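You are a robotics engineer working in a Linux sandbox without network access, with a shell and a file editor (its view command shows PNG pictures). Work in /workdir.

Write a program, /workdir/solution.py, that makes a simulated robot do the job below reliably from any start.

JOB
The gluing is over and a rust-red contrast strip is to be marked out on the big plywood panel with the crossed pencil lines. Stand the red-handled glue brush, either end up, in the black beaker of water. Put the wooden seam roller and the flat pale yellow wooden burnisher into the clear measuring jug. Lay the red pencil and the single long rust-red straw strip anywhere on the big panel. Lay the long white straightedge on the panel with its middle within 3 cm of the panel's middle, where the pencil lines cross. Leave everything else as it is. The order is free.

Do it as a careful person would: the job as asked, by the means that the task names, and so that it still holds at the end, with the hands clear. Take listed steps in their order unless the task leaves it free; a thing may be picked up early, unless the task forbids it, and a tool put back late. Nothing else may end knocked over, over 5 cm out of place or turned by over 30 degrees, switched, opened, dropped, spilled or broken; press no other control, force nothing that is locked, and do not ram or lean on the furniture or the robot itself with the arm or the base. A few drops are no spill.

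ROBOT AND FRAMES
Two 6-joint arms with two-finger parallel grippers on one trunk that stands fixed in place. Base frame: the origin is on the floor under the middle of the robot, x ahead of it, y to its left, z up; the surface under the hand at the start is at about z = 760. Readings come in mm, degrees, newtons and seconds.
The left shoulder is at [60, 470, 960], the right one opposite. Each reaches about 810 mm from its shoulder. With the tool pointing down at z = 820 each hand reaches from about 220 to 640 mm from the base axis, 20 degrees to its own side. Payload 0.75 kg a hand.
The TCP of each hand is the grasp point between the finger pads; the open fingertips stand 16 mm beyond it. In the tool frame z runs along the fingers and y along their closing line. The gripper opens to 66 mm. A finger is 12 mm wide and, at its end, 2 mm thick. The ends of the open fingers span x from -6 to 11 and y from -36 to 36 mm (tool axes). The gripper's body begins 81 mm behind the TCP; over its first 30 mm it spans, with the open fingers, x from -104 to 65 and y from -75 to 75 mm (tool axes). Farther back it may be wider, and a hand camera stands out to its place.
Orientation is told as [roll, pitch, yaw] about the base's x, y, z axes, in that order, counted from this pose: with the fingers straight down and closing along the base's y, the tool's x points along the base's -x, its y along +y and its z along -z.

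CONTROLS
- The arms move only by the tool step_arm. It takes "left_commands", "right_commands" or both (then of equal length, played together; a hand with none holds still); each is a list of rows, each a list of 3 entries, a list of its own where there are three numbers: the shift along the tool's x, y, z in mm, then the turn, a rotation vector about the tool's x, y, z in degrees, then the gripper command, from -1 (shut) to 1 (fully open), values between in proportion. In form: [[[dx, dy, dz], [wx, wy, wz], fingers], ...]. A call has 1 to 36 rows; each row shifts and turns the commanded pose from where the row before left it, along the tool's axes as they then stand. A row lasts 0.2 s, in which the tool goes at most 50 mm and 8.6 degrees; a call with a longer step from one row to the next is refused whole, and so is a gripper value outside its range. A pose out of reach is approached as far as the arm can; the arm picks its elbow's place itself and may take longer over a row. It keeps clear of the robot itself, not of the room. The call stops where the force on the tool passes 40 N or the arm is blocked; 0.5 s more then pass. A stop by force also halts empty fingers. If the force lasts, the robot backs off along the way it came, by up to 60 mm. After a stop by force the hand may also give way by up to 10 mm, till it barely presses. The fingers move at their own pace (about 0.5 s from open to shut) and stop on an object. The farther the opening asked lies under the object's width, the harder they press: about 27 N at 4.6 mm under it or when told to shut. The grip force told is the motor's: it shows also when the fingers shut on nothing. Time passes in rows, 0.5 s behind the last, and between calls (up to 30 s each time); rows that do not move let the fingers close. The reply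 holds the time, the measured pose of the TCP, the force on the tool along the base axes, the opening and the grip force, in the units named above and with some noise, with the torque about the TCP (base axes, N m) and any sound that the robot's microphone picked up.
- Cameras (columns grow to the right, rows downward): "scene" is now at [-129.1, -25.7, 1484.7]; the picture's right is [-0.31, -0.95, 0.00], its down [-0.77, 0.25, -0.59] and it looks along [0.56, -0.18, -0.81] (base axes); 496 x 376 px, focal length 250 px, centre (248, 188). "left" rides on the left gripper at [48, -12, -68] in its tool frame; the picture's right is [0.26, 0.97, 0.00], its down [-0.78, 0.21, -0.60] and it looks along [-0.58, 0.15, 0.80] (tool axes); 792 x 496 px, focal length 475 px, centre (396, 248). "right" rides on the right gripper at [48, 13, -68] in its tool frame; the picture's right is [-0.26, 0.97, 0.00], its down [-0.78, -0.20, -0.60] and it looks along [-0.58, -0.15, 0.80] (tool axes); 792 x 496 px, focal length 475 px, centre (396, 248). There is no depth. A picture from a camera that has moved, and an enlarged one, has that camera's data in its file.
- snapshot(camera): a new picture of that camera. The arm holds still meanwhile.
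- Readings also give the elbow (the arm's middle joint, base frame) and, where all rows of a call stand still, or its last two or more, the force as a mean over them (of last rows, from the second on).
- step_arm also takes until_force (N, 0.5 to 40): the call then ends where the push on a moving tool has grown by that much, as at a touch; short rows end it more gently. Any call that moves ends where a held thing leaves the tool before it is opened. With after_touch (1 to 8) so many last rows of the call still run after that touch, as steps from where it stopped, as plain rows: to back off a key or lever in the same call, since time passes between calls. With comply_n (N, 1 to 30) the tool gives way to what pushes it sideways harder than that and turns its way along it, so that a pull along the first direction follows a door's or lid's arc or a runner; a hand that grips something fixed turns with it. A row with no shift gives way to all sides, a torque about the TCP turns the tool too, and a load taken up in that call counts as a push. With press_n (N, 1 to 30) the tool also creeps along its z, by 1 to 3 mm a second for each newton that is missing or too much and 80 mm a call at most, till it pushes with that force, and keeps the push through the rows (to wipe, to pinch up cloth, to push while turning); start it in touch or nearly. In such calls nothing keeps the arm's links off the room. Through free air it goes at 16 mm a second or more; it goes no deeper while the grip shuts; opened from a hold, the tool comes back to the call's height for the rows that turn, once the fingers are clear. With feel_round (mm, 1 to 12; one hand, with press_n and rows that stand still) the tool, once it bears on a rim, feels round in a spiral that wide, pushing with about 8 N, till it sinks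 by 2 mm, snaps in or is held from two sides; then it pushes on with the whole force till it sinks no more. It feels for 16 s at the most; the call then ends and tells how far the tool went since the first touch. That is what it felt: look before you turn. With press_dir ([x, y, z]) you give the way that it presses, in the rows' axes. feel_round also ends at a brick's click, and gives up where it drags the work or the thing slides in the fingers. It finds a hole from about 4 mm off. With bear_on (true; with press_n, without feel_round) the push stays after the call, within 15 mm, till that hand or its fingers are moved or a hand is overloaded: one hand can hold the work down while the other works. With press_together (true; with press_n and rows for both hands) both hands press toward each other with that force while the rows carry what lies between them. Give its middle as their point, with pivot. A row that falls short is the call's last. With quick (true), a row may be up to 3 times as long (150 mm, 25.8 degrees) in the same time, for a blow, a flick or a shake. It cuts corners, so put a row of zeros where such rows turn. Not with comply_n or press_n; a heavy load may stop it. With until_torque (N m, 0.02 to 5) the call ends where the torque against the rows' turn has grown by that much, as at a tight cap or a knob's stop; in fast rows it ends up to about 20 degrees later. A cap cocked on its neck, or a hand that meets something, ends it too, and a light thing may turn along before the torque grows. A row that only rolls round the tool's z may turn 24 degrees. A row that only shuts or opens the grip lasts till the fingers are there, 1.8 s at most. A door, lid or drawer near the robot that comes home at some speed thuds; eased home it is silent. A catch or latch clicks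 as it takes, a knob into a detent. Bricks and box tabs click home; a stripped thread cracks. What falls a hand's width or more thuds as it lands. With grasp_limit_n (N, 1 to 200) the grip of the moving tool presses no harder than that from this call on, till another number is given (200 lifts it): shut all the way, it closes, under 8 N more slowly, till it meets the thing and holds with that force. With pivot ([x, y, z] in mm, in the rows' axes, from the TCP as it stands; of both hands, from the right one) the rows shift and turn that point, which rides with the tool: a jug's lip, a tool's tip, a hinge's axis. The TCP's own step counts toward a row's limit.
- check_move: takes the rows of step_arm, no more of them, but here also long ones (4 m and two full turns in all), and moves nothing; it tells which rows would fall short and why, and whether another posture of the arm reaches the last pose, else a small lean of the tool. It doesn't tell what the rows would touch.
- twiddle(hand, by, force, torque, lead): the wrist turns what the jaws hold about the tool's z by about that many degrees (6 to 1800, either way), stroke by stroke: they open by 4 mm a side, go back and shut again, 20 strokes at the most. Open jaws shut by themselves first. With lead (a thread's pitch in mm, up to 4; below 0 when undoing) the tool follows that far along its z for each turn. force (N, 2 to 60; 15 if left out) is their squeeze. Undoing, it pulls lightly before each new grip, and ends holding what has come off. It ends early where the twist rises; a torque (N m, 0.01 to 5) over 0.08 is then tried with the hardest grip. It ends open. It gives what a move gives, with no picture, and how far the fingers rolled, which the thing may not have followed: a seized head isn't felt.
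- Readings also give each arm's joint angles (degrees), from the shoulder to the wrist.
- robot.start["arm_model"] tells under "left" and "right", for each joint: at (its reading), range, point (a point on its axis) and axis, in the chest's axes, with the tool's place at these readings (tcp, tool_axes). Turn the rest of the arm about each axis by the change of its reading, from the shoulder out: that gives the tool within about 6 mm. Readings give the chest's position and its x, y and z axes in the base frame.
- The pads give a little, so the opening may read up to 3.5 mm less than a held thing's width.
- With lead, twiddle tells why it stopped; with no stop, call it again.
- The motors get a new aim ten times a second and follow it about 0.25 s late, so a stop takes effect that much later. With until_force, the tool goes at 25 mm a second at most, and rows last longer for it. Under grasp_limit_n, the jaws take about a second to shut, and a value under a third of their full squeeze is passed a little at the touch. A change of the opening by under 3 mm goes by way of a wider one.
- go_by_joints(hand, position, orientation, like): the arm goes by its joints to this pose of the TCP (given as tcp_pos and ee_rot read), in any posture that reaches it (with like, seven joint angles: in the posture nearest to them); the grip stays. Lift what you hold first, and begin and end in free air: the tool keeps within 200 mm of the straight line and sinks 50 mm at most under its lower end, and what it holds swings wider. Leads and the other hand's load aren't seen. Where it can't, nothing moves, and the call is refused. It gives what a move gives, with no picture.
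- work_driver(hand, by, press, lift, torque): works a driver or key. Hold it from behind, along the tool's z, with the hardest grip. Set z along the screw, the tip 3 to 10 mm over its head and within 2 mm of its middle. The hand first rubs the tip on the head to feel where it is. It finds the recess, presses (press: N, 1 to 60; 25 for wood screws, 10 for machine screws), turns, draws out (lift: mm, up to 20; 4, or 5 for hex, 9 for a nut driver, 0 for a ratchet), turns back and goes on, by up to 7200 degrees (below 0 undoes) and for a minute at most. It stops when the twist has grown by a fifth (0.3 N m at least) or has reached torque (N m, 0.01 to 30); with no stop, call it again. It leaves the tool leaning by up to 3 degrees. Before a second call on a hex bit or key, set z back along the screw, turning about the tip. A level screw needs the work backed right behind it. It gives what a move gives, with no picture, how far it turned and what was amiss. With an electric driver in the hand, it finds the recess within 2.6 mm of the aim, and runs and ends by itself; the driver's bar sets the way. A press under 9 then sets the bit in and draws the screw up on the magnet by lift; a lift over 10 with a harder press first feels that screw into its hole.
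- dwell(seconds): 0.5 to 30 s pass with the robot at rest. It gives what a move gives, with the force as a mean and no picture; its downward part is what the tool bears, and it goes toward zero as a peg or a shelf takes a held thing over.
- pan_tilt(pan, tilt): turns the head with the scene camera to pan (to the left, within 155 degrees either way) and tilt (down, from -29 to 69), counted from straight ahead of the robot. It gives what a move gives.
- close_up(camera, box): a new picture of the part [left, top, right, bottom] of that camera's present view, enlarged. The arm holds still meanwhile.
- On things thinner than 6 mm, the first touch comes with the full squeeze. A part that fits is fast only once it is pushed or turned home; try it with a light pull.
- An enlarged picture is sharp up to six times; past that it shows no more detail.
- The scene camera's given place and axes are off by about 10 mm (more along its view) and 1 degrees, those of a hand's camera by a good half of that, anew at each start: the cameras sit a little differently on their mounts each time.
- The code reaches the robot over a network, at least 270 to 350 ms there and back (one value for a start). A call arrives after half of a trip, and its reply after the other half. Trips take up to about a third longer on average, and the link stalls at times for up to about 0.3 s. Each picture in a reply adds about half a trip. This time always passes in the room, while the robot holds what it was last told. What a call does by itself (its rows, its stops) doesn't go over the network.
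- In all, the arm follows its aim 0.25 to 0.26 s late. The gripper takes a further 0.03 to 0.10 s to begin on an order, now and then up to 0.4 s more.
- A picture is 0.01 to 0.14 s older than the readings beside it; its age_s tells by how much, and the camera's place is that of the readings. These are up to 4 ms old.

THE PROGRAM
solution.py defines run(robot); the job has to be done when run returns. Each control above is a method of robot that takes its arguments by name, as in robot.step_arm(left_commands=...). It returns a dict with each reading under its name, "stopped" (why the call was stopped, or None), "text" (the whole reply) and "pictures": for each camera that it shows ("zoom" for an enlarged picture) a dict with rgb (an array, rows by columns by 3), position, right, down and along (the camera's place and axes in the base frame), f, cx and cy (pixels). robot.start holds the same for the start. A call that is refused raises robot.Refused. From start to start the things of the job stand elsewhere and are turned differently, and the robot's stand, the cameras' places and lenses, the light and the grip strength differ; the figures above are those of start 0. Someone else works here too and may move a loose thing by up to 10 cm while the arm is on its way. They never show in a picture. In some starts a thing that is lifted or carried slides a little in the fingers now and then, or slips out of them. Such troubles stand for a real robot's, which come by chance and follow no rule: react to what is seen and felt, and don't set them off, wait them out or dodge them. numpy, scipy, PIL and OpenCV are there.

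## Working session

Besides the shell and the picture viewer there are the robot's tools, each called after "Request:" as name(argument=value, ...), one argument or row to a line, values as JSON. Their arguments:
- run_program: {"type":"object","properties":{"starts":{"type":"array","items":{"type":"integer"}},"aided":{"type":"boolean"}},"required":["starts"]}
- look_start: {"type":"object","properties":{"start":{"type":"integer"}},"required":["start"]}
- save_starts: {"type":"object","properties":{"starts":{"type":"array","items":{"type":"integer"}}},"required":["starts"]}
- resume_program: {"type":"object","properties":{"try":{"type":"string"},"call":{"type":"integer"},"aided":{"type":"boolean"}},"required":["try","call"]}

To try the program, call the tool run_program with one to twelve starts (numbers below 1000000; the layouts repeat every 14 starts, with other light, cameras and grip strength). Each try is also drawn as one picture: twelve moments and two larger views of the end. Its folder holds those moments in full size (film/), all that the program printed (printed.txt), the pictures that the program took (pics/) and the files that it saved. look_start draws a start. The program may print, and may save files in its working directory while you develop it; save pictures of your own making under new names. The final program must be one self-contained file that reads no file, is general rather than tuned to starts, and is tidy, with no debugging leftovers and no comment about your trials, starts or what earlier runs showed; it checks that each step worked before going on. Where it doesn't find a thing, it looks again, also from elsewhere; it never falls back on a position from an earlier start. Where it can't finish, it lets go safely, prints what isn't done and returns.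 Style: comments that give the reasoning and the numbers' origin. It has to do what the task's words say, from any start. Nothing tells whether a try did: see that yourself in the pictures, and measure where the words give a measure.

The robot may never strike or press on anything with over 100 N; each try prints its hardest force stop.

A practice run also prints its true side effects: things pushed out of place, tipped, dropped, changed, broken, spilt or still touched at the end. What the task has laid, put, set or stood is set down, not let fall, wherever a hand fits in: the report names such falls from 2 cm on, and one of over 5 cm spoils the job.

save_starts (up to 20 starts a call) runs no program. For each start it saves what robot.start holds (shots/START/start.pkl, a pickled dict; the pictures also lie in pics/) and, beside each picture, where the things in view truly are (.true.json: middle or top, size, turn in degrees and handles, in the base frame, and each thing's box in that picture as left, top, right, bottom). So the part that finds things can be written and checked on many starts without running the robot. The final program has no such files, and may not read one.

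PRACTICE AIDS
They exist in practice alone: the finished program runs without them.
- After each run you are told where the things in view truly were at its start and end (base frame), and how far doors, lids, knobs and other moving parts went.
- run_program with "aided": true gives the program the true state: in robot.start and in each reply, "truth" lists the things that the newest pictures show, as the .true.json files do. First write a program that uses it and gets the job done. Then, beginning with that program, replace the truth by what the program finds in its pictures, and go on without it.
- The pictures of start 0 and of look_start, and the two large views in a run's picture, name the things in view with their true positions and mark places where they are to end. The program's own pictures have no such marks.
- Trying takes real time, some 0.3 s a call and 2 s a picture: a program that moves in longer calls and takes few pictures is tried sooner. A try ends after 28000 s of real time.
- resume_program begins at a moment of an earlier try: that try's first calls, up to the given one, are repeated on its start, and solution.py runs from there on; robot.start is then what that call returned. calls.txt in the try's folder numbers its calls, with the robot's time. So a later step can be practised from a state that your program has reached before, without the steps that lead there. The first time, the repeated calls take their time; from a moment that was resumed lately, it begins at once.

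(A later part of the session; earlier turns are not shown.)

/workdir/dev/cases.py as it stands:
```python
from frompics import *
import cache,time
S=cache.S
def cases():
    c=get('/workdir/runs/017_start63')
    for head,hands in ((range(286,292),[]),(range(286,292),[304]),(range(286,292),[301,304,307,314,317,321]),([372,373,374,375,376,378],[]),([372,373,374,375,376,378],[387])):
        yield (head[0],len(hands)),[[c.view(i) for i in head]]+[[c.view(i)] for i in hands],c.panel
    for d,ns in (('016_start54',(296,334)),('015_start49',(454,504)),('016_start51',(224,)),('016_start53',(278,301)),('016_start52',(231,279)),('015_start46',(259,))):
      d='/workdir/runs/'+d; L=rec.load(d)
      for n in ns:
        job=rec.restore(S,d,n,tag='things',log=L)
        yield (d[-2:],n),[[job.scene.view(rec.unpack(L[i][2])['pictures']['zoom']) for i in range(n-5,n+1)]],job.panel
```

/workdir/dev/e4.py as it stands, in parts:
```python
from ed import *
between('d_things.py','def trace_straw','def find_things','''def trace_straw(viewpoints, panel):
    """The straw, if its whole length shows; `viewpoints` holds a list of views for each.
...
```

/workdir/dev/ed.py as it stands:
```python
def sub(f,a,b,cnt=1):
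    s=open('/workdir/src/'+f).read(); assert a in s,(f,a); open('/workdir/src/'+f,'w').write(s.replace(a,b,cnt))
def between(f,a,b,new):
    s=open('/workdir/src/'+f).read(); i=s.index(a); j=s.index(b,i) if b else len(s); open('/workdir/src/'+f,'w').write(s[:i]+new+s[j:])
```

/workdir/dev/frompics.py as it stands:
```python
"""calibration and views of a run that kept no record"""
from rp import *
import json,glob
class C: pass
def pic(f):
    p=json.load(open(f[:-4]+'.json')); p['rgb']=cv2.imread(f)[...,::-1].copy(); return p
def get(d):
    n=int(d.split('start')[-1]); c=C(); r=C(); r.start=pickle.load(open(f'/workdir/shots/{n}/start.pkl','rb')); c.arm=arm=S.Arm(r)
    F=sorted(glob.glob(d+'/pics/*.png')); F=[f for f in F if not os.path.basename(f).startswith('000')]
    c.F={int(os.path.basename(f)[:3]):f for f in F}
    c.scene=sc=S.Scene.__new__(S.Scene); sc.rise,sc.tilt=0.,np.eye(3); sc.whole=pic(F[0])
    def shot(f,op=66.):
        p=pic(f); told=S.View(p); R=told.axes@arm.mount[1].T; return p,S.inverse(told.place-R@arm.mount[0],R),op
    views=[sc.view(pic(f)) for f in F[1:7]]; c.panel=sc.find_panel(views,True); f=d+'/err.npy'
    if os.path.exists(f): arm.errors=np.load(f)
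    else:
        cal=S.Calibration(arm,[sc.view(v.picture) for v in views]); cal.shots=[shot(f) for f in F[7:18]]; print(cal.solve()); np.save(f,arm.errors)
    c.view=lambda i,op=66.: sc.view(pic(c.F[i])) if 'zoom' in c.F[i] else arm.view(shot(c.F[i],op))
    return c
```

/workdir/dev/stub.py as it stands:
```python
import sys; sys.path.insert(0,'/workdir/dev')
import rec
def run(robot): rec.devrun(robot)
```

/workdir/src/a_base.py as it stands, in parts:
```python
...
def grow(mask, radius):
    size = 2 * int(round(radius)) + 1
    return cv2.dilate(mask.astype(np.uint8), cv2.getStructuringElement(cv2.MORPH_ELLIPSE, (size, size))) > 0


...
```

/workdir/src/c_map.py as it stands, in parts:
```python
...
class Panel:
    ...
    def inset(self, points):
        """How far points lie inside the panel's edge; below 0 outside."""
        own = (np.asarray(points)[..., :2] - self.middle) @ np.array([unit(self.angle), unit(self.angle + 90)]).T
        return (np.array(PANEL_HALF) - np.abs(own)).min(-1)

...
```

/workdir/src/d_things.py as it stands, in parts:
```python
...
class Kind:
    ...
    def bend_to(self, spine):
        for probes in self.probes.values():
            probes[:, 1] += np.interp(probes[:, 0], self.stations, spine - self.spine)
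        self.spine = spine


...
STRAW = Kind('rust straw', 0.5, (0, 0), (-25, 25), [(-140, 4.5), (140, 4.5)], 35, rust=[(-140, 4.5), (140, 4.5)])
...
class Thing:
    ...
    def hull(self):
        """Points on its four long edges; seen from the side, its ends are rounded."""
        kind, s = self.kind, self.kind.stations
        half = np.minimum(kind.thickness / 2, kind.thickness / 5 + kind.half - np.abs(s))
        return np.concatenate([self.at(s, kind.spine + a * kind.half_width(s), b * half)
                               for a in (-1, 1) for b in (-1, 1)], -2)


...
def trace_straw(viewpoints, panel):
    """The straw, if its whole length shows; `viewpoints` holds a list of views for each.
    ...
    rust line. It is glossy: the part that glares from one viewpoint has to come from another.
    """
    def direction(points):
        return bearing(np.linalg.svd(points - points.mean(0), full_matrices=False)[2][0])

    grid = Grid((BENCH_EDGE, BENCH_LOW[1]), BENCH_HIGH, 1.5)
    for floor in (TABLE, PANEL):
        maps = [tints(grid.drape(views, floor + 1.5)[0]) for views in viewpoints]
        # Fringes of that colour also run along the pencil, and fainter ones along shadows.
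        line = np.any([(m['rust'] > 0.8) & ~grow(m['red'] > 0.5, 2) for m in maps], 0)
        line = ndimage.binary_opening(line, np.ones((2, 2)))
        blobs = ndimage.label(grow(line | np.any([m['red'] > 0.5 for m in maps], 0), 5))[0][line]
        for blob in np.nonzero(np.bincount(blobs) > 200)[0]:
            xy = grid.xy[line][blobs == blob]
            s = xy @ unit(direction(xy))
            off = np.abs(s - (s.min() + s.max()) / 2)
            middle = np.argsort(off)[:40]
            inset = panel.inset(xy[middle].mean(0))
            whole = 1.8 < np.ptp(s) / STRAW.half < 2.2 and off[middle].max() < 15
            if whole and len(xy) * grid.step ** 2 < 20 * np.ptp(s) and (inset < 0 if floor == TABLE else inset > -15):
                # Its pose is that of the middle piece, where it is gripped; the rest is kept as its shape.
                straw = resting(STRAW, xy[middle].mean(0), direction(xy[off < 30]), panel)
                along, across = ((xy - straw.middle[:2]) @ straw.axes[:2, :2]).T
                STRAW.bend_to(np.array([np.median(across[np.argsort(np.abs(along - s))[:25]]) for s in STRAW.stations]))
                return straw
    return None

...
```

View /workdir/view/a.png

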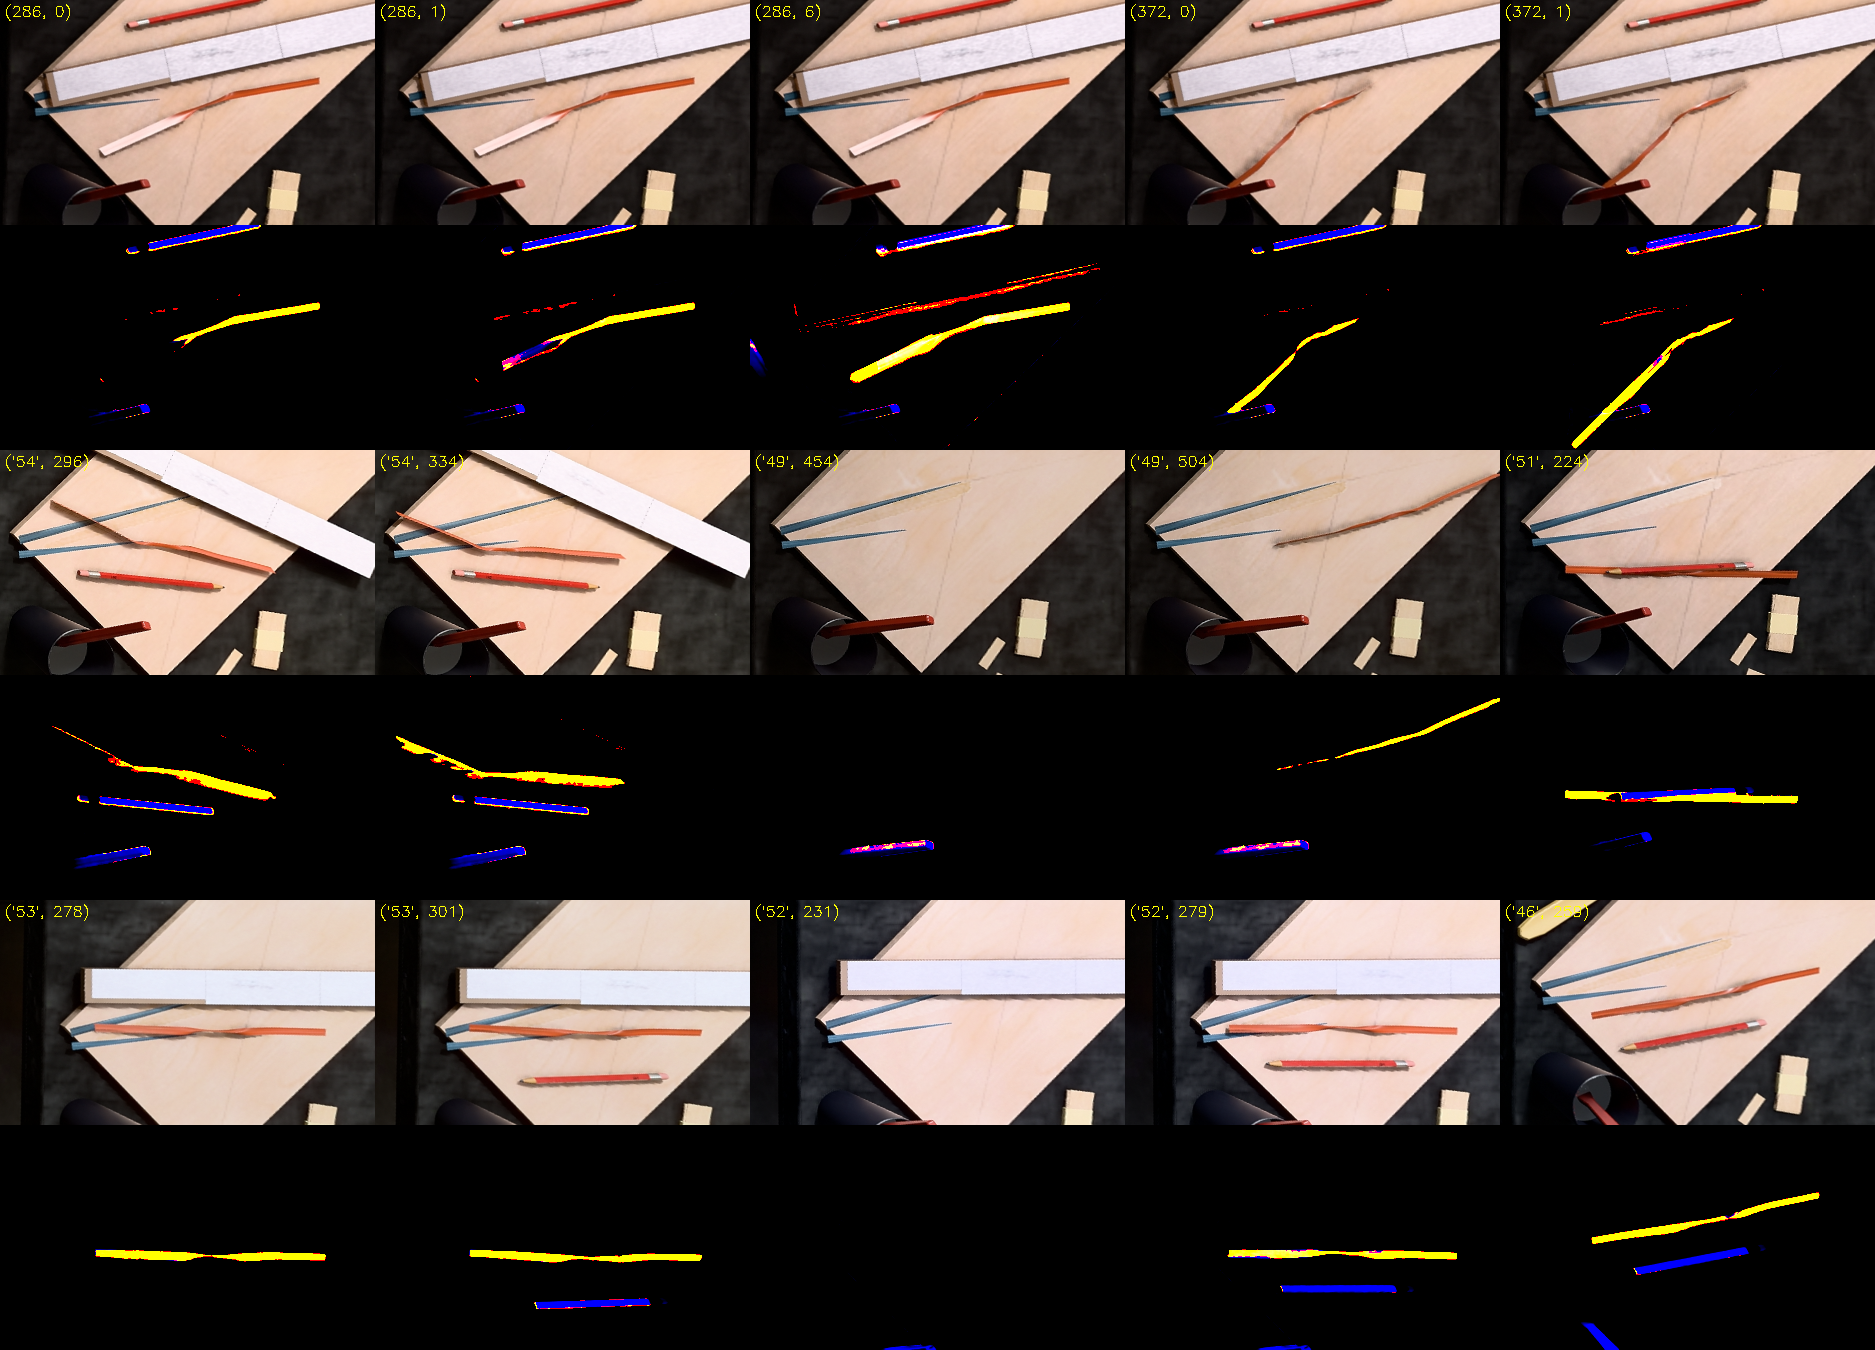

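```bash
cd /workdir/dev && cat > e5.py <<'E'
from ed import *
between('d_things.py','        # Fringes of that colour also run','        for blob in np.nonzero','''        # Fringes of that colour also run along the pencil, and fainter ones along shadows.
        reds = [ndimage.binary_opening(m['red'] > 0.5, np.ones((3, 3))) for m in maps]
        line = np.any([(m['rust'] > 0.8) & ~grow(red, 2) for m, red in zip(maps, reds)], 0)
        blobs = ndimage.label(grow(line | np.any(reds, 0), 6))[0][line]
''')
sub('d_things.py',"off[middle].max() < 15","off[middle].max() < 22")
E
python e5.py; cat > t1.py <<'E'
from cases import *
def rep(tag,vp,panel):
    t=S.trace_straw(vp,panel); print(tag,t and '%s %.1f inset %.0f bend %.0f'%(t.middle,t.yaw,panel.inset(t.hull()).min(),np.abs(S.STRAW.spine).max())); S.STRAW.bend_to(0*S.STRAW.spine)
for a in cases(): rep(*a)
for n in (14,29,16,17,18,33,20,35,22,23,38,25,40,27):
    k=cache.get(n); rep(n%14,[k.views],k.panel); rep('   all',[k.views]+[[v] for v in k.hand],k.panel)
E
python t1.py
```

```text
(286, 0) None
(286, 1) None
(286, 6) [ 537.  -237.3  769.2] 21.3 inset 9 bend 21
(372, 0) None
(372, 1) None
('54', 296) None
('54', 334) [ 448.2 -230.9  769.2] 178.0 inset -18 bend 37
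('49', 454) None
('49', 504) None
('51', 224) [ 507.8 -259.7  769.2] 1.6 inset -29 bend 10
('53', 278) [ 540.1 -267.9  769.2] -0.9 inset 19 bend 2
('53', 301) [ 540.7 -270.1  769.2] -1.1 inset 20 bend 4
('52', 231) [ 505.5 -530.3  760.2] -1.6 inset -203 bend 4
('52', 279) [ 551.1 -264.2  769.2] 178.3 inset 11 bend 5
('46', 259) [ 537.  -226.3  769.2] 11.2 inset 15 bend 5
0 None
   all [ 443.  -484.7  760.2] -0.0 inset -206 bend 8
1 [ 506.  -534.7  760.2] -7.0 inset -203 bend 13
   all [ 506.2 -534.1  760.2] 174.2 inset -203 bend 10
2 [ 500.3 -525.7  760.2] 0.3 inset -204 bend 3
   all [ 501.2 -525.8  760.2] 179.3 inset -203 bend 2
3 [ 496.4 -581.4  760.2] -0.3 inset -203 bend 5
   all [ 496.7 -582.2  760.2] -0.6 inset -203 bend 5
4 [ 461.2 -472.4  760.2] -0.9 inset -204 bend 2
   all [ 462.  -472.1  760.2] 179.4 inset -203 bend 2
5 [ 464.5 -534.8  760.2] -1.6 inset -204 bend 2
   all [ 466.  -534.8  760.2] 178.5 inset -203 bend 3
6 [ 459.2 -594.   760.2] 176.8 inset -204 bend 6
   all [ 460.  -594.8  760.2] -2.3 inset -203 bend 6
7 [ 453.4 -473.5  760.2] 177.3 inset -204 bend 9
   all [ 453.7 -472.8  760.2] 176.2 inset -204 bend 11
8 [ 452.9 -479.2  760.2] -1.6 inset -204 bend 3
   all [ 453.1 -479.2  760.2] -1.6 inset -203 bend 4
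9 [ 447.9 -479.4  760.2] -1.3 inset -204 bend 6
   all [ 449.2 -479.6  760.2] 178.8 inset -203 bend 7
10 [ 504.1 -521.2  760.2] -0.4 inset -203 bend 3
   all [ 504.2 -522.   760.2] -0.4 inset -203 bend 3
11 [ 494.5 -545.2  760.2] 177.4 inset -203 bend 2
   all [ 495.3 -545.6  760.2] 177.0 inset -204 bend 4
12 [ 467.3 -467.2  760.2] -0.1 inset -198 bend 2
   all [ 461.3 -467.2  760.2] 178.8 inset -202 bend 5
13 [ 438.4 -492.5  760.2] 176.4 inset -203 bend 4
   all [ 438.4 -492.5  760.2] 177.0 inset -203 bend 2
```

```bash
cd /workdir && cp dev/stub.py solution.py
```

```text
(no output)
```

Request:
run_program(
  starts=[70,71,72,73,74,75,76,77],
)

```text
start 70: the program ran to its end; ended at 634 s after 268 calls; force stops 0; side effects: none; picture: runs/019_start70/film.png
truly, at the start (base frame, mm): red glue brush middle [512.0, -262.0, 773.0], turned 168.0 degrees; black mixing beaker middle [350.0, -320.0, 803.0], turned 90.0 degrees; wooden seam roller middle [541.0, -144.0, 782.0], turned 90.0 degrees; measuring jug middle [355.0, 90.0, 832.0], turned 180.0 degrees; boxwood burnisher middle [367.0, -132.0, 772.0], turned 160.0 degrees; pencil middle [464.0, -478.0, 764.0], turned 168.0 degrees; pencilled plywood panel middle [549.0, -151.0, 765.0], turned 135.0 degrees; rust stock straw middle [450.0, -480.0, 760.0], its own corners [[590.0, -479.0, 762.0], [310.0, -473.0, 760.0], [310.0, -482.0, 760.0], [590.0, -488.0, 761.0]], 100% lying open; white straightedge middle [601.0, -51.0, 773.0], turned 90.0 degrees; mint nozzle cap middle [350.0, 300.0, 919.0], turned 90.0 degrees; masking tape roll middle [506.0, 90.0, 814.0], turned -70.0 degrees; trimmed straw wedge middle [404.0, -217.0, 769.0], its own corners [[478.0, -207.0, 769.0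], [329.0, -222.0, 769.0], [330.0, -231.0, 769.0], [478.0, -208.0, 769.0]], 100% lying open; straw sliver middle [504.0, 89.0, 787.0], its own corners [[524.0, 56.0, 760.0], [482.0, 118.0, 817.0], [485.0, 120.0, 817.0], [527.0, 58.0, 760.0]], 100% lying open; white glue bottle middle [350.0, 300.0, 833.0], turned 90.0 degrees; masking tape roll middle [506.0, 89.0, 778.0], turned 160.0 degrees; seam roller wheel middle [475.0, -150.0, 784.0], turned to -2.9 degrees (shut 0.0, open 360.0)
truly, at the end (base frame, mm): red glue brush middle [356.0, -295.0, 843.0], turned -99.0 degrees; black mixing beaker middle [350.0, -320.0, 803.0], turned 90.0 degrees; wooden seam roller middle [369.0, 102.0, 833.0], turned 138.0 degrees; measuring jug middle [355.0, 90.0, 832.0], turned 180.0 degrees; boxwood burnisher middle [346.0, 122.0, 839.0], turned 95.0 degrees; pencil middle [494.0, -259.0, 773.0], turned 179.0 degrees; pencilled plywood panel middle [549.0, -151.0, 765.0], turned 135.0 degrees; white straightedge middle [547.0, -149.0, 773.0], turned 95.0 degrees; mint nozzle cap middle [350.0, 300.0, 919.0], turned 90.0 degrees; small hammer middle [454.0, -605.0, 771.0], turned 28.0 degrees; white glue bottle middle [350.0, 300.0, 833.0], turned 90.0 degrees; press hand wheel middle [441.0, 585.0, 1016.0], turned to 0.0 degrees (shut 0.0, open 2088.0); trimmed straw wedge middle [404.0, -217.0, 769.0], its own corners [[478.0, -207.0, 769.0], [329.0, -222.0, 769.0], [330.0, -230.0, 769.0], [478.0, -208.0, 769.0]], 100% lying open; seam roller wheel middle [348.0, 70.0, 779.0], turned to -210.1 degrees (shut 0.0, open 360.0)
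truly, parts that move: seam roller wheel turns from 0 (shut) to 360 (open) degrees: -2.9 at the start, -210.1 to -1 on the way, -210.1 at the end; press hand wheel turns from 0 (shut) to 2088 (open) degrees: 0 at the start, 0 to 0 on the way, 0 at the end
All six things are in their places.

start 71: the program ran to its end; ended at 684 s after 299 calls; force stops 0; side effects: none; picture: runs/019_start71/film.png
truly, at the start (base frame, mm): red glue brush middle [563.0, -330.0, 773.0], turned 96.0 degrees; black mixing beaker middle [400.0, -370.0, 803.0], turned 90.0 degrees; wooden seam roller middle [591.0, -194.0, 782.0], turned 90.0 degrees; measuring jug middle [405.0, 40.0, 832.0], turned -180.0 degrees; boxwood burnisher middle [610.0, -133.0, 773.0], turned 167.0 degrees; pencil middle [497.0, -516.0, 764.0], turned -17.0 degrees; pencilled plywood panel middle [599.0, -201.0, 765.0], turned 135.0 degrees; rust stock straw middle [500.0, -530.0, 761.0], its own corners [[640.0, -529.0, 762.0], [360.0, -521.0, 760.0], [360.0, -530.0, 760.0], [640.0, -538.0, 762.0]], 100% lying open; white straightedge middle [572.0, -70.0, 773.0], turned 90.0 degrees; press hand wheel middle [491.0, 535.0, 1016.0], turned to 0.0 degrees (shut 0.0, open 2088.0); press platen middle [485.0, 535.0, 858.0], slid to 0.0 (shut 0.0, open 58.0); mint nozzle cap middle [400.0, 250.0, 919.0], turned 90.0 degrees; white glue bottle middle [400.0, 250.0, 833.0], turned 90.0 degrees; trimmed straw wedge middle [454.0, -267.0, 769.0], its own corners [[528.0, -257.0, 769.0], [379.0, -272.0, 769.0], [380.0, -280.0, 769.0], [528.0, -258.0, 769.0]], 100% lying open; seam roller wheel middle [525.0, -200.0, 784.0], turned to -2.9 degrees (shut 0.0, open 360.0)
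truly, at the end (base frame, mm): red glue brush middle [395.0, -345.0, 842.0], turned -79.0 degrees; black mixing beaker middle [400.0, -370.0, 803.0], turned 90.0 degrees; wooden seam roller middle [426.0, 49.0, 832.0], turned 116.0 degrees; measuring jug middle [405.0, 40.0, 832.0], turned 180.0 degrees; boxwood burnisher middle [414.0, 79.0, 839.0], turned 60.0 degrees; pencil middle [552.0, -305.0, 773.0], turned 1.0 degrees; pencilled plywood panel middle [599.0, -201.0, 765.0], turned 135.0 degrees; rust stock straw middle [573.0, -270.0, 772.0], its own corners [[712.0, -257.0, 769.0], [434.0, -274.0, 769.0], [434.0, -283.0, 771.0], [712.0, -266.0, 769.0]], 100% lying open; white straightedge middle [593.0, -196.0, 773.0], turned 91.0 degrees; press hand wheel middle [491.0, 535.0, 1016.0], turned to 0.0 degrees (shut 0.0, open 2088.0); press platen middle [485.0, 535.0, 858.0], slid to 0.0 (shut 0.0, open 58.0); mint nozzle cap middle [400.0, 250.0, 919.0], turned 90.0 degrees; small hammer middle [504.0, -655.0, 771.0], turned 28.0 degrees; white glue bottle middle [400.0, 250.0, 833.0], turned 90.0 degrees; trimmed straw wedge middle [454.0, -269.0, 769.0], its own corners [[528.0, -261.0, 769.0], [379.0, -271.0, 769.0], [380.0, -280.0, 769.0], [529.0, -263.0, 769.0]], 100% lying open
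truly, parts that move: press hand wheel turns from 0 (shut) to 2088 (open) degrees: 0 at the start, 0 to 0 on the way, 0 at the end; press platen slides from 0 (shut) to 58 (open) mm: 0 at the start, 0 to 0 on the way, 0 at the end; seam roller wheel turns from 0 (shut) to 360 (open) degrees: -2.9 at the start, -155.5 to -1.6 on the way, -155.4 at the end
All six things are in their places.

start 72: the program ran to its end; ended at 611 s after 247 calls; force stops 0; side effects: none; picture: runs/019_start72/film.png
truly, at the start (base frame, mm): red glue brush middle [522.0, -297.0, 773.0], turned -1.0 degrees; black mixing beaker middle [400.0, -370.0, 803.0], turned 90.0 degrees; wooden seam roller middle [591.0, -194.0, 782.0], turned 90.0 degrees; measuring jug middle [405.0, 40.0, 832.0], turned 180.0 degrees; boxwood burnisher middle [432.0, -238.0, 774.0], turned 180.0 degrees; pencil middle [498.0, -513.0, 764.0], turned -177.0 degrees; pencilled plywood panel middle [599.0, -201.0, 765.0], turned 135.0 degrees; rust stock straw middle [500.0, -530.0, 760.0], its own corners [[640.0, -529.0, 760.0], [360.0, -522.0, 760.0], [360.0, -531.0, 760.0], [640.0, -538.0, 760.0]], 100% lying open; white straightedge middle [482.0, -147.0, 773.0], turned 90.0 degrees; mint nozzle cap middle [400.0, 250.0, 919.0], turned 90.0 degrees; white glue bottle middle [400.0, 250.0, 833.0], turned 90.0 degrees; masking tape roll middle [556.0, 40.0, 814.0], turned -70.0 degrees; masking tape roll middle [556.0, 39.0, 778.0], turned 160.0 degrees; trimmed straw wedge middle [454.0, -267.0, 769.0], its own corners [[528.0, -257.0, 769.0], [379.0, -272.0, 769.0], [380.0, -281.0, 769.0], [528.0, -258.0, 769.0]], 100% lying open; straw sliver middle [575.0, 46.0, 761.0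], its own corners [[587.0, 24.0, 760.0], [569.0, 70.0, 760.0], [564.0, 68.0, 760.0], [581.0, 22.0, 760.0]], 100% lying open; seam roller wheel middle [525.0, -200.0, 784.0], turned to -2.9 degrees (shut 0.0, open 360.0)
truly, at the end (base frame, mm): red glue brush middle [409.0, -347.0, 843.0], turned -112.0 degrees; black mixing beaker middle [400.0, -370.0, 803.0], turned 90.0 degrees; wooden seam roller middle [388.0, 26.0, 844.0], turned 117.0 degrees; measuring jug middle [406.0, 40.0, 832.0], turned 180.0 degrees; boxwood burnisher middle [436.0, 53.0, 825.0], turned -22.0 degrees; pencil middle [563.0, -307.0, 773.0], turned -174.0 degrees; pencilled plywood panel middle [599.0, -201.0, 765.0], turned 135.0 degrees; rust stock straw middle [559.0, -255.0, 773.0], its own corners [[699.0, -262.0, 769.0], [421.0, -241.0, 769.0], [420.0, -249.0, 772.0], [698.0, -271.0, 769.0]], 100% lying open; white straightedge middle [599.0, -199.0, 773.0], turned 90.0 degrees; mint nozzle cap middle [400.0, 250.0, 919.0], turned 90.0 degrees; small hammer middle [504.0, -655.0, 771.0], turned 28.0 degrees; white glue bottle middle [400.0, 250.0, 833.0], turned 90.0 degrees; press hand wheel middle [491.0, 535.0, 1016.0], turned to 0.0 degrees (shut 0.0, open 2088.0); trimmed straw wedge middle [454.0, -268.0, 769.0], its own corners [[528.0, -261.0, 769.0], [379.0, -270.0, 769.0], [379.0, -278.0, 769.0], [529.0, -262.0, 769.0]], 100% lying open
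truly, parts that move: seam roller wheel turns from 0 (shut) to 360 (open) degrees: -2.9 at the start, -62.1 to -2.5 on the way, -53.1 at the end; press hand wheel turns from 0 (shut) to 2088 (open) degrees: 0 at the start, 0 to 0 on the way, 0 at the end
All six things are in their places.

start 73: the program ran to its end; ended at 630 s after 268 calls; force stops 0; side effects: none; picture: runs/019_start73/film.png
truly, at the start (base frame, mm): red glue brush middle [575.0, -327.0, 773.0], turned -5.0 degrees; black mixing beaker middle [400.0, -420.0, 803.0], turned 90.0 degrees; wooden seam roller middle [591.0, -244.0, 782.0], turned 90.0 degrees; measuring jug middle [405.0, -10.0, 832.0], turned 180.0 degrees; boxwood burnisher middle [418.0, -234.0, 772.0], turned -10.0 degrees; pencil middle [582.0, -570.0, 764.0], turned -159.0 degrees; pencilled plywood panel middle [599.0, -251.0, 765.0], turned 135.0 degrees; rust stock straw middle [500.0, -580.0, 761.0], its own corners [[640.0, -579.0, 762.0], [360.0, -572.0, 760.0], [360.0, -581.0, 760.0], [640.0, -588.0, 762.0]], 100% lying open; white straightedge middle [572.0, -120.0, 773.0], turned 90.0 degrees; press hand wheel middle [491.0, 485.0, 1016.0], turned to 0.0 degrees (shut 0.0, open 2088.0); press platen middle [485.0, 485.0, 858.0], slid to 0.0 (shut 0.0, open 58.0); mint nozzle cap middle [400.0, 200.0, 919.0], turned 90.0 degrees; trimmed straw wedge middle [454.0, -317.0, 769.0], its own corners [[528.0, -307.0, 769.0], [379.0, -322.0, 769.0], [380.0, -331.0, 769.0], [528.0, -308.0, 769.0]], 100% lying open; seam roller wheel middle [525.0, -250.0, 784.0], turned to -2.9 degrees (shut 0.0, open 360.0); white glue bottle middle [400.0, 200.0, 833.0], turned 90.0 degrees
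truly, at the end (base frame, mm): red glue brush middle [383.0, -439.0, 843.0], turned 47.0 degrees; black mixing beaker middle [400.0, -420.0, 803.0], turned 90.0 degrees; wooden seam roller middle [417.0, 0.0, 833.0], turned 161.0 degrees; measuring jug middle [405.0, -10.0, 832.0], turned 180.0 degrees; boxwood burnisher middle [462.0, -3.0, 838.0], turned -128.0 degrees; pencil middle [538.0, -358.0, 773.0], turned 176.0 degrees; pencilled plywood panel middle [599.0, -251.0, 765.0], turned 135.0 degrees; rust stock straw middle [558.0, -307.0, 772.0], its own corners [[696.0, -321.0, 770.0], [419.0, -311.0, 769.0], [418.0, -303.0, 773.0], [697.0, -312.0, 772.0]], 100% lying open; white straightedge middle [597.0, -247.0, 773.0], turned 91.0 degrees; press hand wheel middle [491.0, 485.0, 1016.0], turned to 0.0 degrees (shut 0.0, open 2088.0); press platen middle [485.0, 485.0, 858.0], slid to 0.0 (shut 0.0, open 58.0); mint nozzle cap middle [400.0, 200.0, 919.0], turned 90.0 degrees; trimmed straw wedge middle [452.0, -318.0, 769.0], its own corners [[527.0, -308.0, 769.0], [377.0, -322.0, 769.0], [378.0, -331.0, 769.0], [527.0, -309.0, 769.0]], 100% lying open; white glue bottle middle [400.0, 200.0, 833.0], turned 90.0 degrees; small hammer middle [504.0, -705.0, 771.0], turned 28.0 degrees
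truly, parts that move: press hand wheel turns from 0 (shut) to 2088 (open) degrees: 0 at the start, 0 to 0 on the way, 0 at the end; press platen slides from 0 (shut) to 58 (open) mm: 0 at the start, 0 to 0 on the way, 0 at the end; seam roller wheel turns from 0 (shut) to 360 (open) degrees: -2.9 at the start, -120.6 to -2.5 on the way, -120.6 at the end
All six things are in their places.

start 74: the program ran to its end; ended at 555 s after 243 calls; force stops 0; side effects: none; picture: runs/019_start74/film.png
truly, at the start (base frame, mm): red glue brush middle [509.0, -267.0, 773.0], turned -78.0 degrees; black mixing beaker middle [350.0, -320.0, 803.0], turned 90.0 degrees; wooden seam roller middle [541.0, -144.0, 782.0], turned 90.0 degrees; measuring jug middle [355.0, 90.0, 832.0], turned -180.0 degrees; boxwood burnisher middle [366.0, -110.0, 764.0], turned -148.0 degrees; pencil middle [495.0, -417.0, 764.0], turned 172.0 degrees; pencilled plywood panel middle [549.0, -151.0, 765.0], turned 135.0 degrees; rust stock straw middle [450.0, -480.0, 760.0], its own corners [[590.0, -478.0, 760.0], [310.0, -472.0, 760.0], [310.0, -481.0, 760.0], [590.0, -487.0, 760.0]], 100% lying open; white straightedge middle [522.0, -20.0, 773.0], turned 90.0 degrees; mint nozzle cap middle [350.0, 300.0, 919.0], turned 90.0 degrees; masking tape roll middle [506.0, 90.0, 814.0], turned -70.0 degrees; straw sliver middle [504.0, 89.0, 787.0], its own corners [[523.0, 56.0, 760.0], [482.0, 118.0, 817.0], [485.0, 121.0, 817.0], [527.0, 58.0, 760.0]], 100% lying open; trimmed straw wedge middle [404.0, -217.0, 769.0], its own corners [[478.0, -207.0, 769.0], [329.0, -222.0, 769.0], [330.0, -230.0, 769.0], [478.0, -208.0, 769.0]], 100% lying open; masking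 tape roll middle [506.0, 89.0, 778.0], turned 160.0 degrees; white glue bottle middle [350.0, 300.0, 833.0], turned 90.0 degrees; seam roller wheel middle [475.0, -150.0, 784.0], turned to -2.9 degrees (shut 0.0, open 360.0)
truly, at the end (base frame, mm): red glue brush middle [351.0, -295.0, 843.0], turned -91.0 degrees; black mixing beaker middle [350.0, -320.0, 803.0], turned 90.0 degrees; wooden seam roller middle [372.0, 99.0, 834.0], turned 171.0 degrees; measuring jug middle [355.0, 90.0, 832.0], turned 180.0 degrees; boxwood burnisher middle [354.0, 118.0, 836.0], turned 69.0 degrees; pencil middle [505.0, -258.0, 773.0], turned -178.0 degrees; pencilled plywood panel middle [549.0, -150.0, 765.0], turned 135.0 degrees; rust stock straw middle [502.0, -199.0, 772.0], its own corners [[641.0, -189.0, 769.0], [363.0, -205.0, 769.0], [363.0, -213.0, 773.0], [641.0, -198.0, 769.0]], 100% lying open; white straightedge middle [550.0, -148.0, 773.0], turned 90.0 degrees; mint nozzle cap middle [350.0, 300.0, 919.0], turned 90.0 degrees; small hammer middle [454.0, -605.0, 771.0], turned 28.0 degrees; white glue bottle middle [350.0, 300.0, 833.0], turned 90.0 degrees
truly, parts that move: seam roller wheel turns from 0 (shut) to 360 (open) degrees: -2.9 at the start, -115.3 to 0.1 on the way, -115.2 at the end; press hand wheel turns from 0 (shut) to 2088 (open) degrees: 0 at the start, 0 to 0 on the way, 0 at the end
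All six things are in their places.

start 75: the program ran to its end; ended at 1016 s after 395 calls; force stops 0; side effects: none; picture: runs/019_start75/film.png
truly, at the start (base frame, mm): red glue brush middle [483.0, -300.0, 773.0], turned -6.0 degrees; black mixing beaker middle [350.0, -370.0, 803.0], turned 90.0 degrees; wooden seam roller middle [541.0, -194.0, 782.0], turned 90.0 degrees; measuring jug middle [355.0, 40.0, 832.0], turned -180.0 degrees; boxwood burnisher middle [343.0, -157.0, 764.0], turned -148.0 degrees; pencil middle [504.0, -515.0, 764.0], turned -10.0 degrees; pencilled plywood panel middle [549.0, -201.0, 765.0], turned 135.0 degrees; rust stock straw middle [450.0, -530.0, 761.0], its own corners [[590.0, -529.0, 760.0], [310.0, -522.0, 760.0], [310.0, -531.0, 760.0], [590.0, -538.0, 760.0]], 100% lying open; white straightedge middle [467.0, -62.0, 771.0], turned 90.0 degrees; press hand wheel middle [441.0, 535.0, 1016.0], turned to 0.0 degrees (shut 0.0, open 2088.0); press platen middle [435.0, 535.0, 858.0], slid to 0.0 (shut 0.0, open 58.0); mint nozzle cap middle [350.0, 250.0, 919.0], turned 90.0 degrees; white glue bottle middle [350.0, 250.0, 833.0], turned 90.0 degrees; trimmed straw wedge middle [404.0, -267.0, 769.0], its own corners [[478.0, -257.0, 769.0], [329.0, -272.0, 769.0], [330.0, -280.0, 769.0], [478.0, -258.0, 769.0]], 100% lying open; seam roller wheel middle [475.0, -200.0, 784.0], turned to -2.3 degrees (shut 0.0, open 360.0)
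truly, at the end (base frame, mm): red glue brush middle [350.0, -345.0, 843.0], turned -88.0 degrees; black mixing beaker middle [350.0, -370.0, 803.0], turned 90.0 degrees; wooden seam roller middle [363.0, 49.0, 833.0], turned 178.0 degrees; measuring jug middle [355.0, 40.0, 832.0], turned 180.0 degrees; boxwood burnisher middle [383.0, 28.0, 829.0], turned 63.0 degrees; pencil middle [502.0, -309.0, 773.0], turned 5.0 degrees; pencilled plywood panel middle [549.0, -201.0, 765.0], turned 135.0 degrees; rust stock straw middle [510.0, -249.0, 774.0], its own corners [[647.0, -221.0, 778.0], [372.0, -262.0, 777.0], [372.0, -266.0, 769.0], [646.0, -220.0, 769.0]], 100% lying open; white straightedge middle [542.0, -197.0, 773.0], turned 91.0 degrees; press hand wheel middle [441.0, 535.0, 1016.0], turned to 0.0 degrees (shut 0.0, open 2088.0); press platen middle [435.0, 535.0, 858.0], slid to 0.0 (shut 0.0, open 58.0); mint nozzle cap middle [350.0, 250.0, 919.0], turned 90.0 degrees; small hammer middle [454.0, -655.0, 771.0], turned 28.0 degrees; white glue bottle middle [350.0, 250.0, 833.0], turned 90.0 degrees; trimmed straw wedge middle [404.0, -269.0, 769.0], its own corners [[479.0, -263.0, 769.0], [329.0, -271.0, 769.0], [330.0, -279.0, 769.0], [479.0, -264.0, 769.0]], 100% lying open; masking tape roll middle [700.0, -510.0, 886.0], turned 70.0 degrees
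truly, parts that move: press hand wheel turns from 0 (shut) to 2088 (open) degrees: 0 at the start, 0 to 0 on the way, 0 at the end; press platen slides from 0 (shut) to 58 (open) mm: 0 at the start, 0 to 0 on the way, 0 at the end; seam roller wheel turns from 0 (shut) to 360 (open) degrees: -2.3 at the start, -213.2 to -2.3 on the way, -213.2 at the end
Looking again: the burnisher is no longer where it was
Looking again: the burnisher is no longer where it was
Looking again: the burnisher is no longer where it was
All six things are in their places.

start 76: the program ran to its end; ended at 619 s after 261 calls; force stops 0; side effects: white straightedge was let fall 2 cm into its place; picture: runs/019_start76/film.png
truly, at the start (base frame, mm): red glue brush middle [460.0, -320.0, 773.0], turned -172.0 degrees; black mixing beaker middle [350.0, -420.0, 803.0], turned 90.0 degrees; wooden seam roller middle [541.0, -244.0, 782.0], turned 90.0 degrees; measuring jug middle [355.0, -10.0, 832.0], turned 180.0 degrees; boxwood burnisher middle [391.0, -223.0, 773.0], turned 139.0 degrees; pencil middle [484.0, -571.0, 764.0], turned 165.0 degrees; pencilled plywood panel middle [549.0, -251.0, 765.0], turned 135.0 degrees; rust stock straw middle [450.0, -580.0, 760.0], its own corners [[590.0, -578.0, 760.0], [310.0, -573.0, 760.0], [310.0, -582.0, 760.0], [590.0, -587.0, 760.0]], 100% lying open; white straightedge middle [559.0, -120.0, 773.0], turned 90.0 degrees; press hand wheel middle [441.0, 485.0, 1016.0], turned to 0.0 degrees (shut 0.0, open 2088.0); press platen middle [435.0, 485.0, 858.0], slid to 0.0 (shut 0.0, open 58.0); mint nozzle cap middle [350.0, 200.0, 919.0], turned 90.0 degrees; trimmed straw wedge middle [404.0, -317.0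, 769.0], its own corners [[478.0, -307.0, 769.0], [329.0, -322.0, 769.0], [330.0, -330.0, 769.0], [478.0, -309.0, 769.0]], 100% lying open; white glue bottle middle [350.0, 200.0, 833.0], turned 90.0 degrees; seam roller wheel middle [475.0, -250.0, 784.0], turned to -2.9 degrees (shut 0.0, open 360.0)
truly, at the end (base frame, mm): red glue brush middle [343.0, -396.0, 843.0], turned -72.0 degrees; black mixing beaker middle [350.0, -420.0, 803.0], turned 90.0 degrees; wooden seam roller middle [369.0, 0.0, 833.0], turned 159.0 degrees; measuring jug middle [355.0, -10.0, 832.0], turned 180.0 degrees; boxwood burnisher middle [338.0, 11.0, 839.0], turned 105.0 degrees; pencil middle [497.0, -353.0, 773.0], turned -176.0 degrees; pencilled plywood panel middle [549.0, -251.0, 765.0], turned 135.0 degrees; rust stock straw middle [511.0, -292.0, 774.0], its own corners [[649.0, -275.0, 769.0], [372.0, -303.0, 769.0], [373.0, -312.0, 770.0], [649.0, -284.0, 769.0]], 100% lying open; white straightedge middle [551.0, -236.0, 773.0], turned 90.0 degrees; press hand wheel middle [441.0, 485.0, 1016.0], turned to 0.0 degrees (shut 0.0, open 2088.0); press platen middle [435.0, 485.0, 858.0], slid to 0.0 (shut 0.0, open 58.0); mint nozzle cap middle [350.0, 200.0, 919.0], turned 90.0 degrees; trimmed straw wedge middle [403.0, -317.0, 769.0], its own corners [[477.0, -307.0, 769.0], [328.0, -322.0, 769.0], [329.0, -331.0, 769.0], [477.0, -308.0, 769.0]], 100% lying open; small hammer middle [454.0, -705.0, 771.0], turned 28.0 degrees; white glue bottle middle [350.0, 200.0, 833.0], turned 90.0 degrees; masking tape roll middle [700.0, -560.0, 886.0], turned 70.0 degrees
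truly, parts that move: press hand wheel turns from 0 (shut) to 2088 (open) degrees: 0 at the start, 0 to 0 on the way, 0 at the end; press platen slides from 0 (shut) to 58 (open) mm: 0 at the start, 0 to 0 on the way, 0 at the end; seam roller wheel turns from 0 (shut) to 360 (open) degrees: -2.9 at the start, -123.3 to -2.9 on the way, -123.3 at the end
Looking again: the seam roller slipped out
Looking again: the straightedge slipped out
All six things are in their places.

start 77: the program ran to its end; ended at 830 s after 321 calls; force stops 0; side effects: none; picture: runs/019_start77/film.png
truly, at the start (base frame, mm): red glue brush middle [496.0, -388.0, 764.0], turned 162.0 degrees; black mixing beaker middle [350.0, -320.0, 803.0], turned 90.0 degrees; wooden seam roller middle [541.0, -144.0, 782.0], turned 90.0 degrees; measuring jug middle [355.0, 90.0, 832.0], turned -180.0 degrees; boxwood burnisher middle [342.0, -83.0, 769.0], turned 125.0 degrees; pencil middle [400.0, -482.0, 764.0], turned -9.0 degrees; pencilled plywood panel middle [549.0, -151.0, 765.0], turned 135.0 degrees; rust stock straw middle [450.0, -480.0, 760.0], its own corners [[590.0, -478.0, 760.0], [310.0, -473.0, 760.0], [310.0, -482.0, 760.0], [590.0, -487.0, 760.0]], 100% lying open; white straightedge middle [532.0, -11.0, 773.0], turned 90.0 degrees; press hand wheel middle [441.0, 585.0, 1016.0], turned to 0.0 degrees (shut 0.0, open 2088.0); mint nozzle cap middle [350.0, 300.0, 919.0], turned 90.0 degrees; press platen middle [435.0, 585.0, 858.0], slid to 0.0 (shut 0.0, open 58.0); white glue bottle middle [350.0, 300.0, 833.0], turned 90.0 degrees; trimmed straw wedge middle [404.0, -217.0, 769.0], its own corners [[478.0, -207.0, 769.0], [329.0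, -222.0, 769.0], [330.0, -230.0, 769.0], [478.0, -208.0, 769.0]], 100% lying open; seam roller wheel middle [475.0, -150.0, 784.0], turned to -2.9 degrees (shut 0.0, open 360.0); white glue dish middle [570.0, 250.0, 774.0], turned 90.0 degrees
truly, at the end (base frame, mm): red glue brush middle [345.0, -295.0, 842.0], turned -79.0 degrees; black mixing beaker middle [350.0, -320.0, 803.0], turned 90.0 degrees; wooden seam roller middle [363.0, 99.0, 833.0], turned 178.0 degrees; measuring jug middle [356.0, 90.0, 832.0], turned 180.0 degrees; boxwood burnisher middle [387.0, 77.0, 828.0], turned 60.0 degrees; pencil middle [474.0, -234.0, 773.0], turned 2.0 degrees; pencilled plywood panel middle [549.0, -150.0, 765.0], turned 135.0 degrees; rust stock straw middle [509.0, -203.0, 773.0], its own corners [[648.0, -211.0, 769.0], [370.0, -190.0, 769.0], [369.0, -199.0, 771.0], [647.0, -220.0, 769.0]], 100% lying open; white straightedge middle [546.0, -151.0, 773.0], turned 89.0 degrees; press hand wheel middle [441.0, 585.0, 1016.0], turned to 0.0 degrees (shut 0.0, open 2088.0); mint nozzle cap middle [350.0, 300.0, 919.0], turned 90.0 degrees; press platen middle [435.0, 585.0, 858.0], slid to 0.0 (shut 0.0, open 58.0); white glue bottle middle [350.0, 300.0, 833.0], turned 90.0 degrees; small hammer middle [454.0, -605.0, 771.0], turned 28.0 degrees; white glue dish middle [570.0, 250.0, 774.0], turned 90.0 degrees; golden straw coaster middle [675.0, 530.0, 765.0], turned 92.0 degrees
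truly, parts that move: press hand wheel turns from 0 (shut) to 2088 (open) degrees: 0 at the start, 0 to 0 on the way, 0 at the end; press platen slides from 0 (shut) to 58 (open) mm: 0 at the start, 0 to 0 on the way, 0 at the end; seam roller wheel turns from 0 (shut) to 360 (open) degrees: -2.9 at the start, -158.6 to -2.9 on the way, -158.3 at the end
Looking again: the seam roller slipped out
Looking again: stopped in row 1 (right hand): the held thing left the tool; the commanded pose is now the measured one
Looking again: the straightedge slipped out
Looking again: the straightedge is no longer where it was
Looking again: the straightedge is no longer where it was
Looking again: the straightedge is no longer where it was
All six things are in their places.
```

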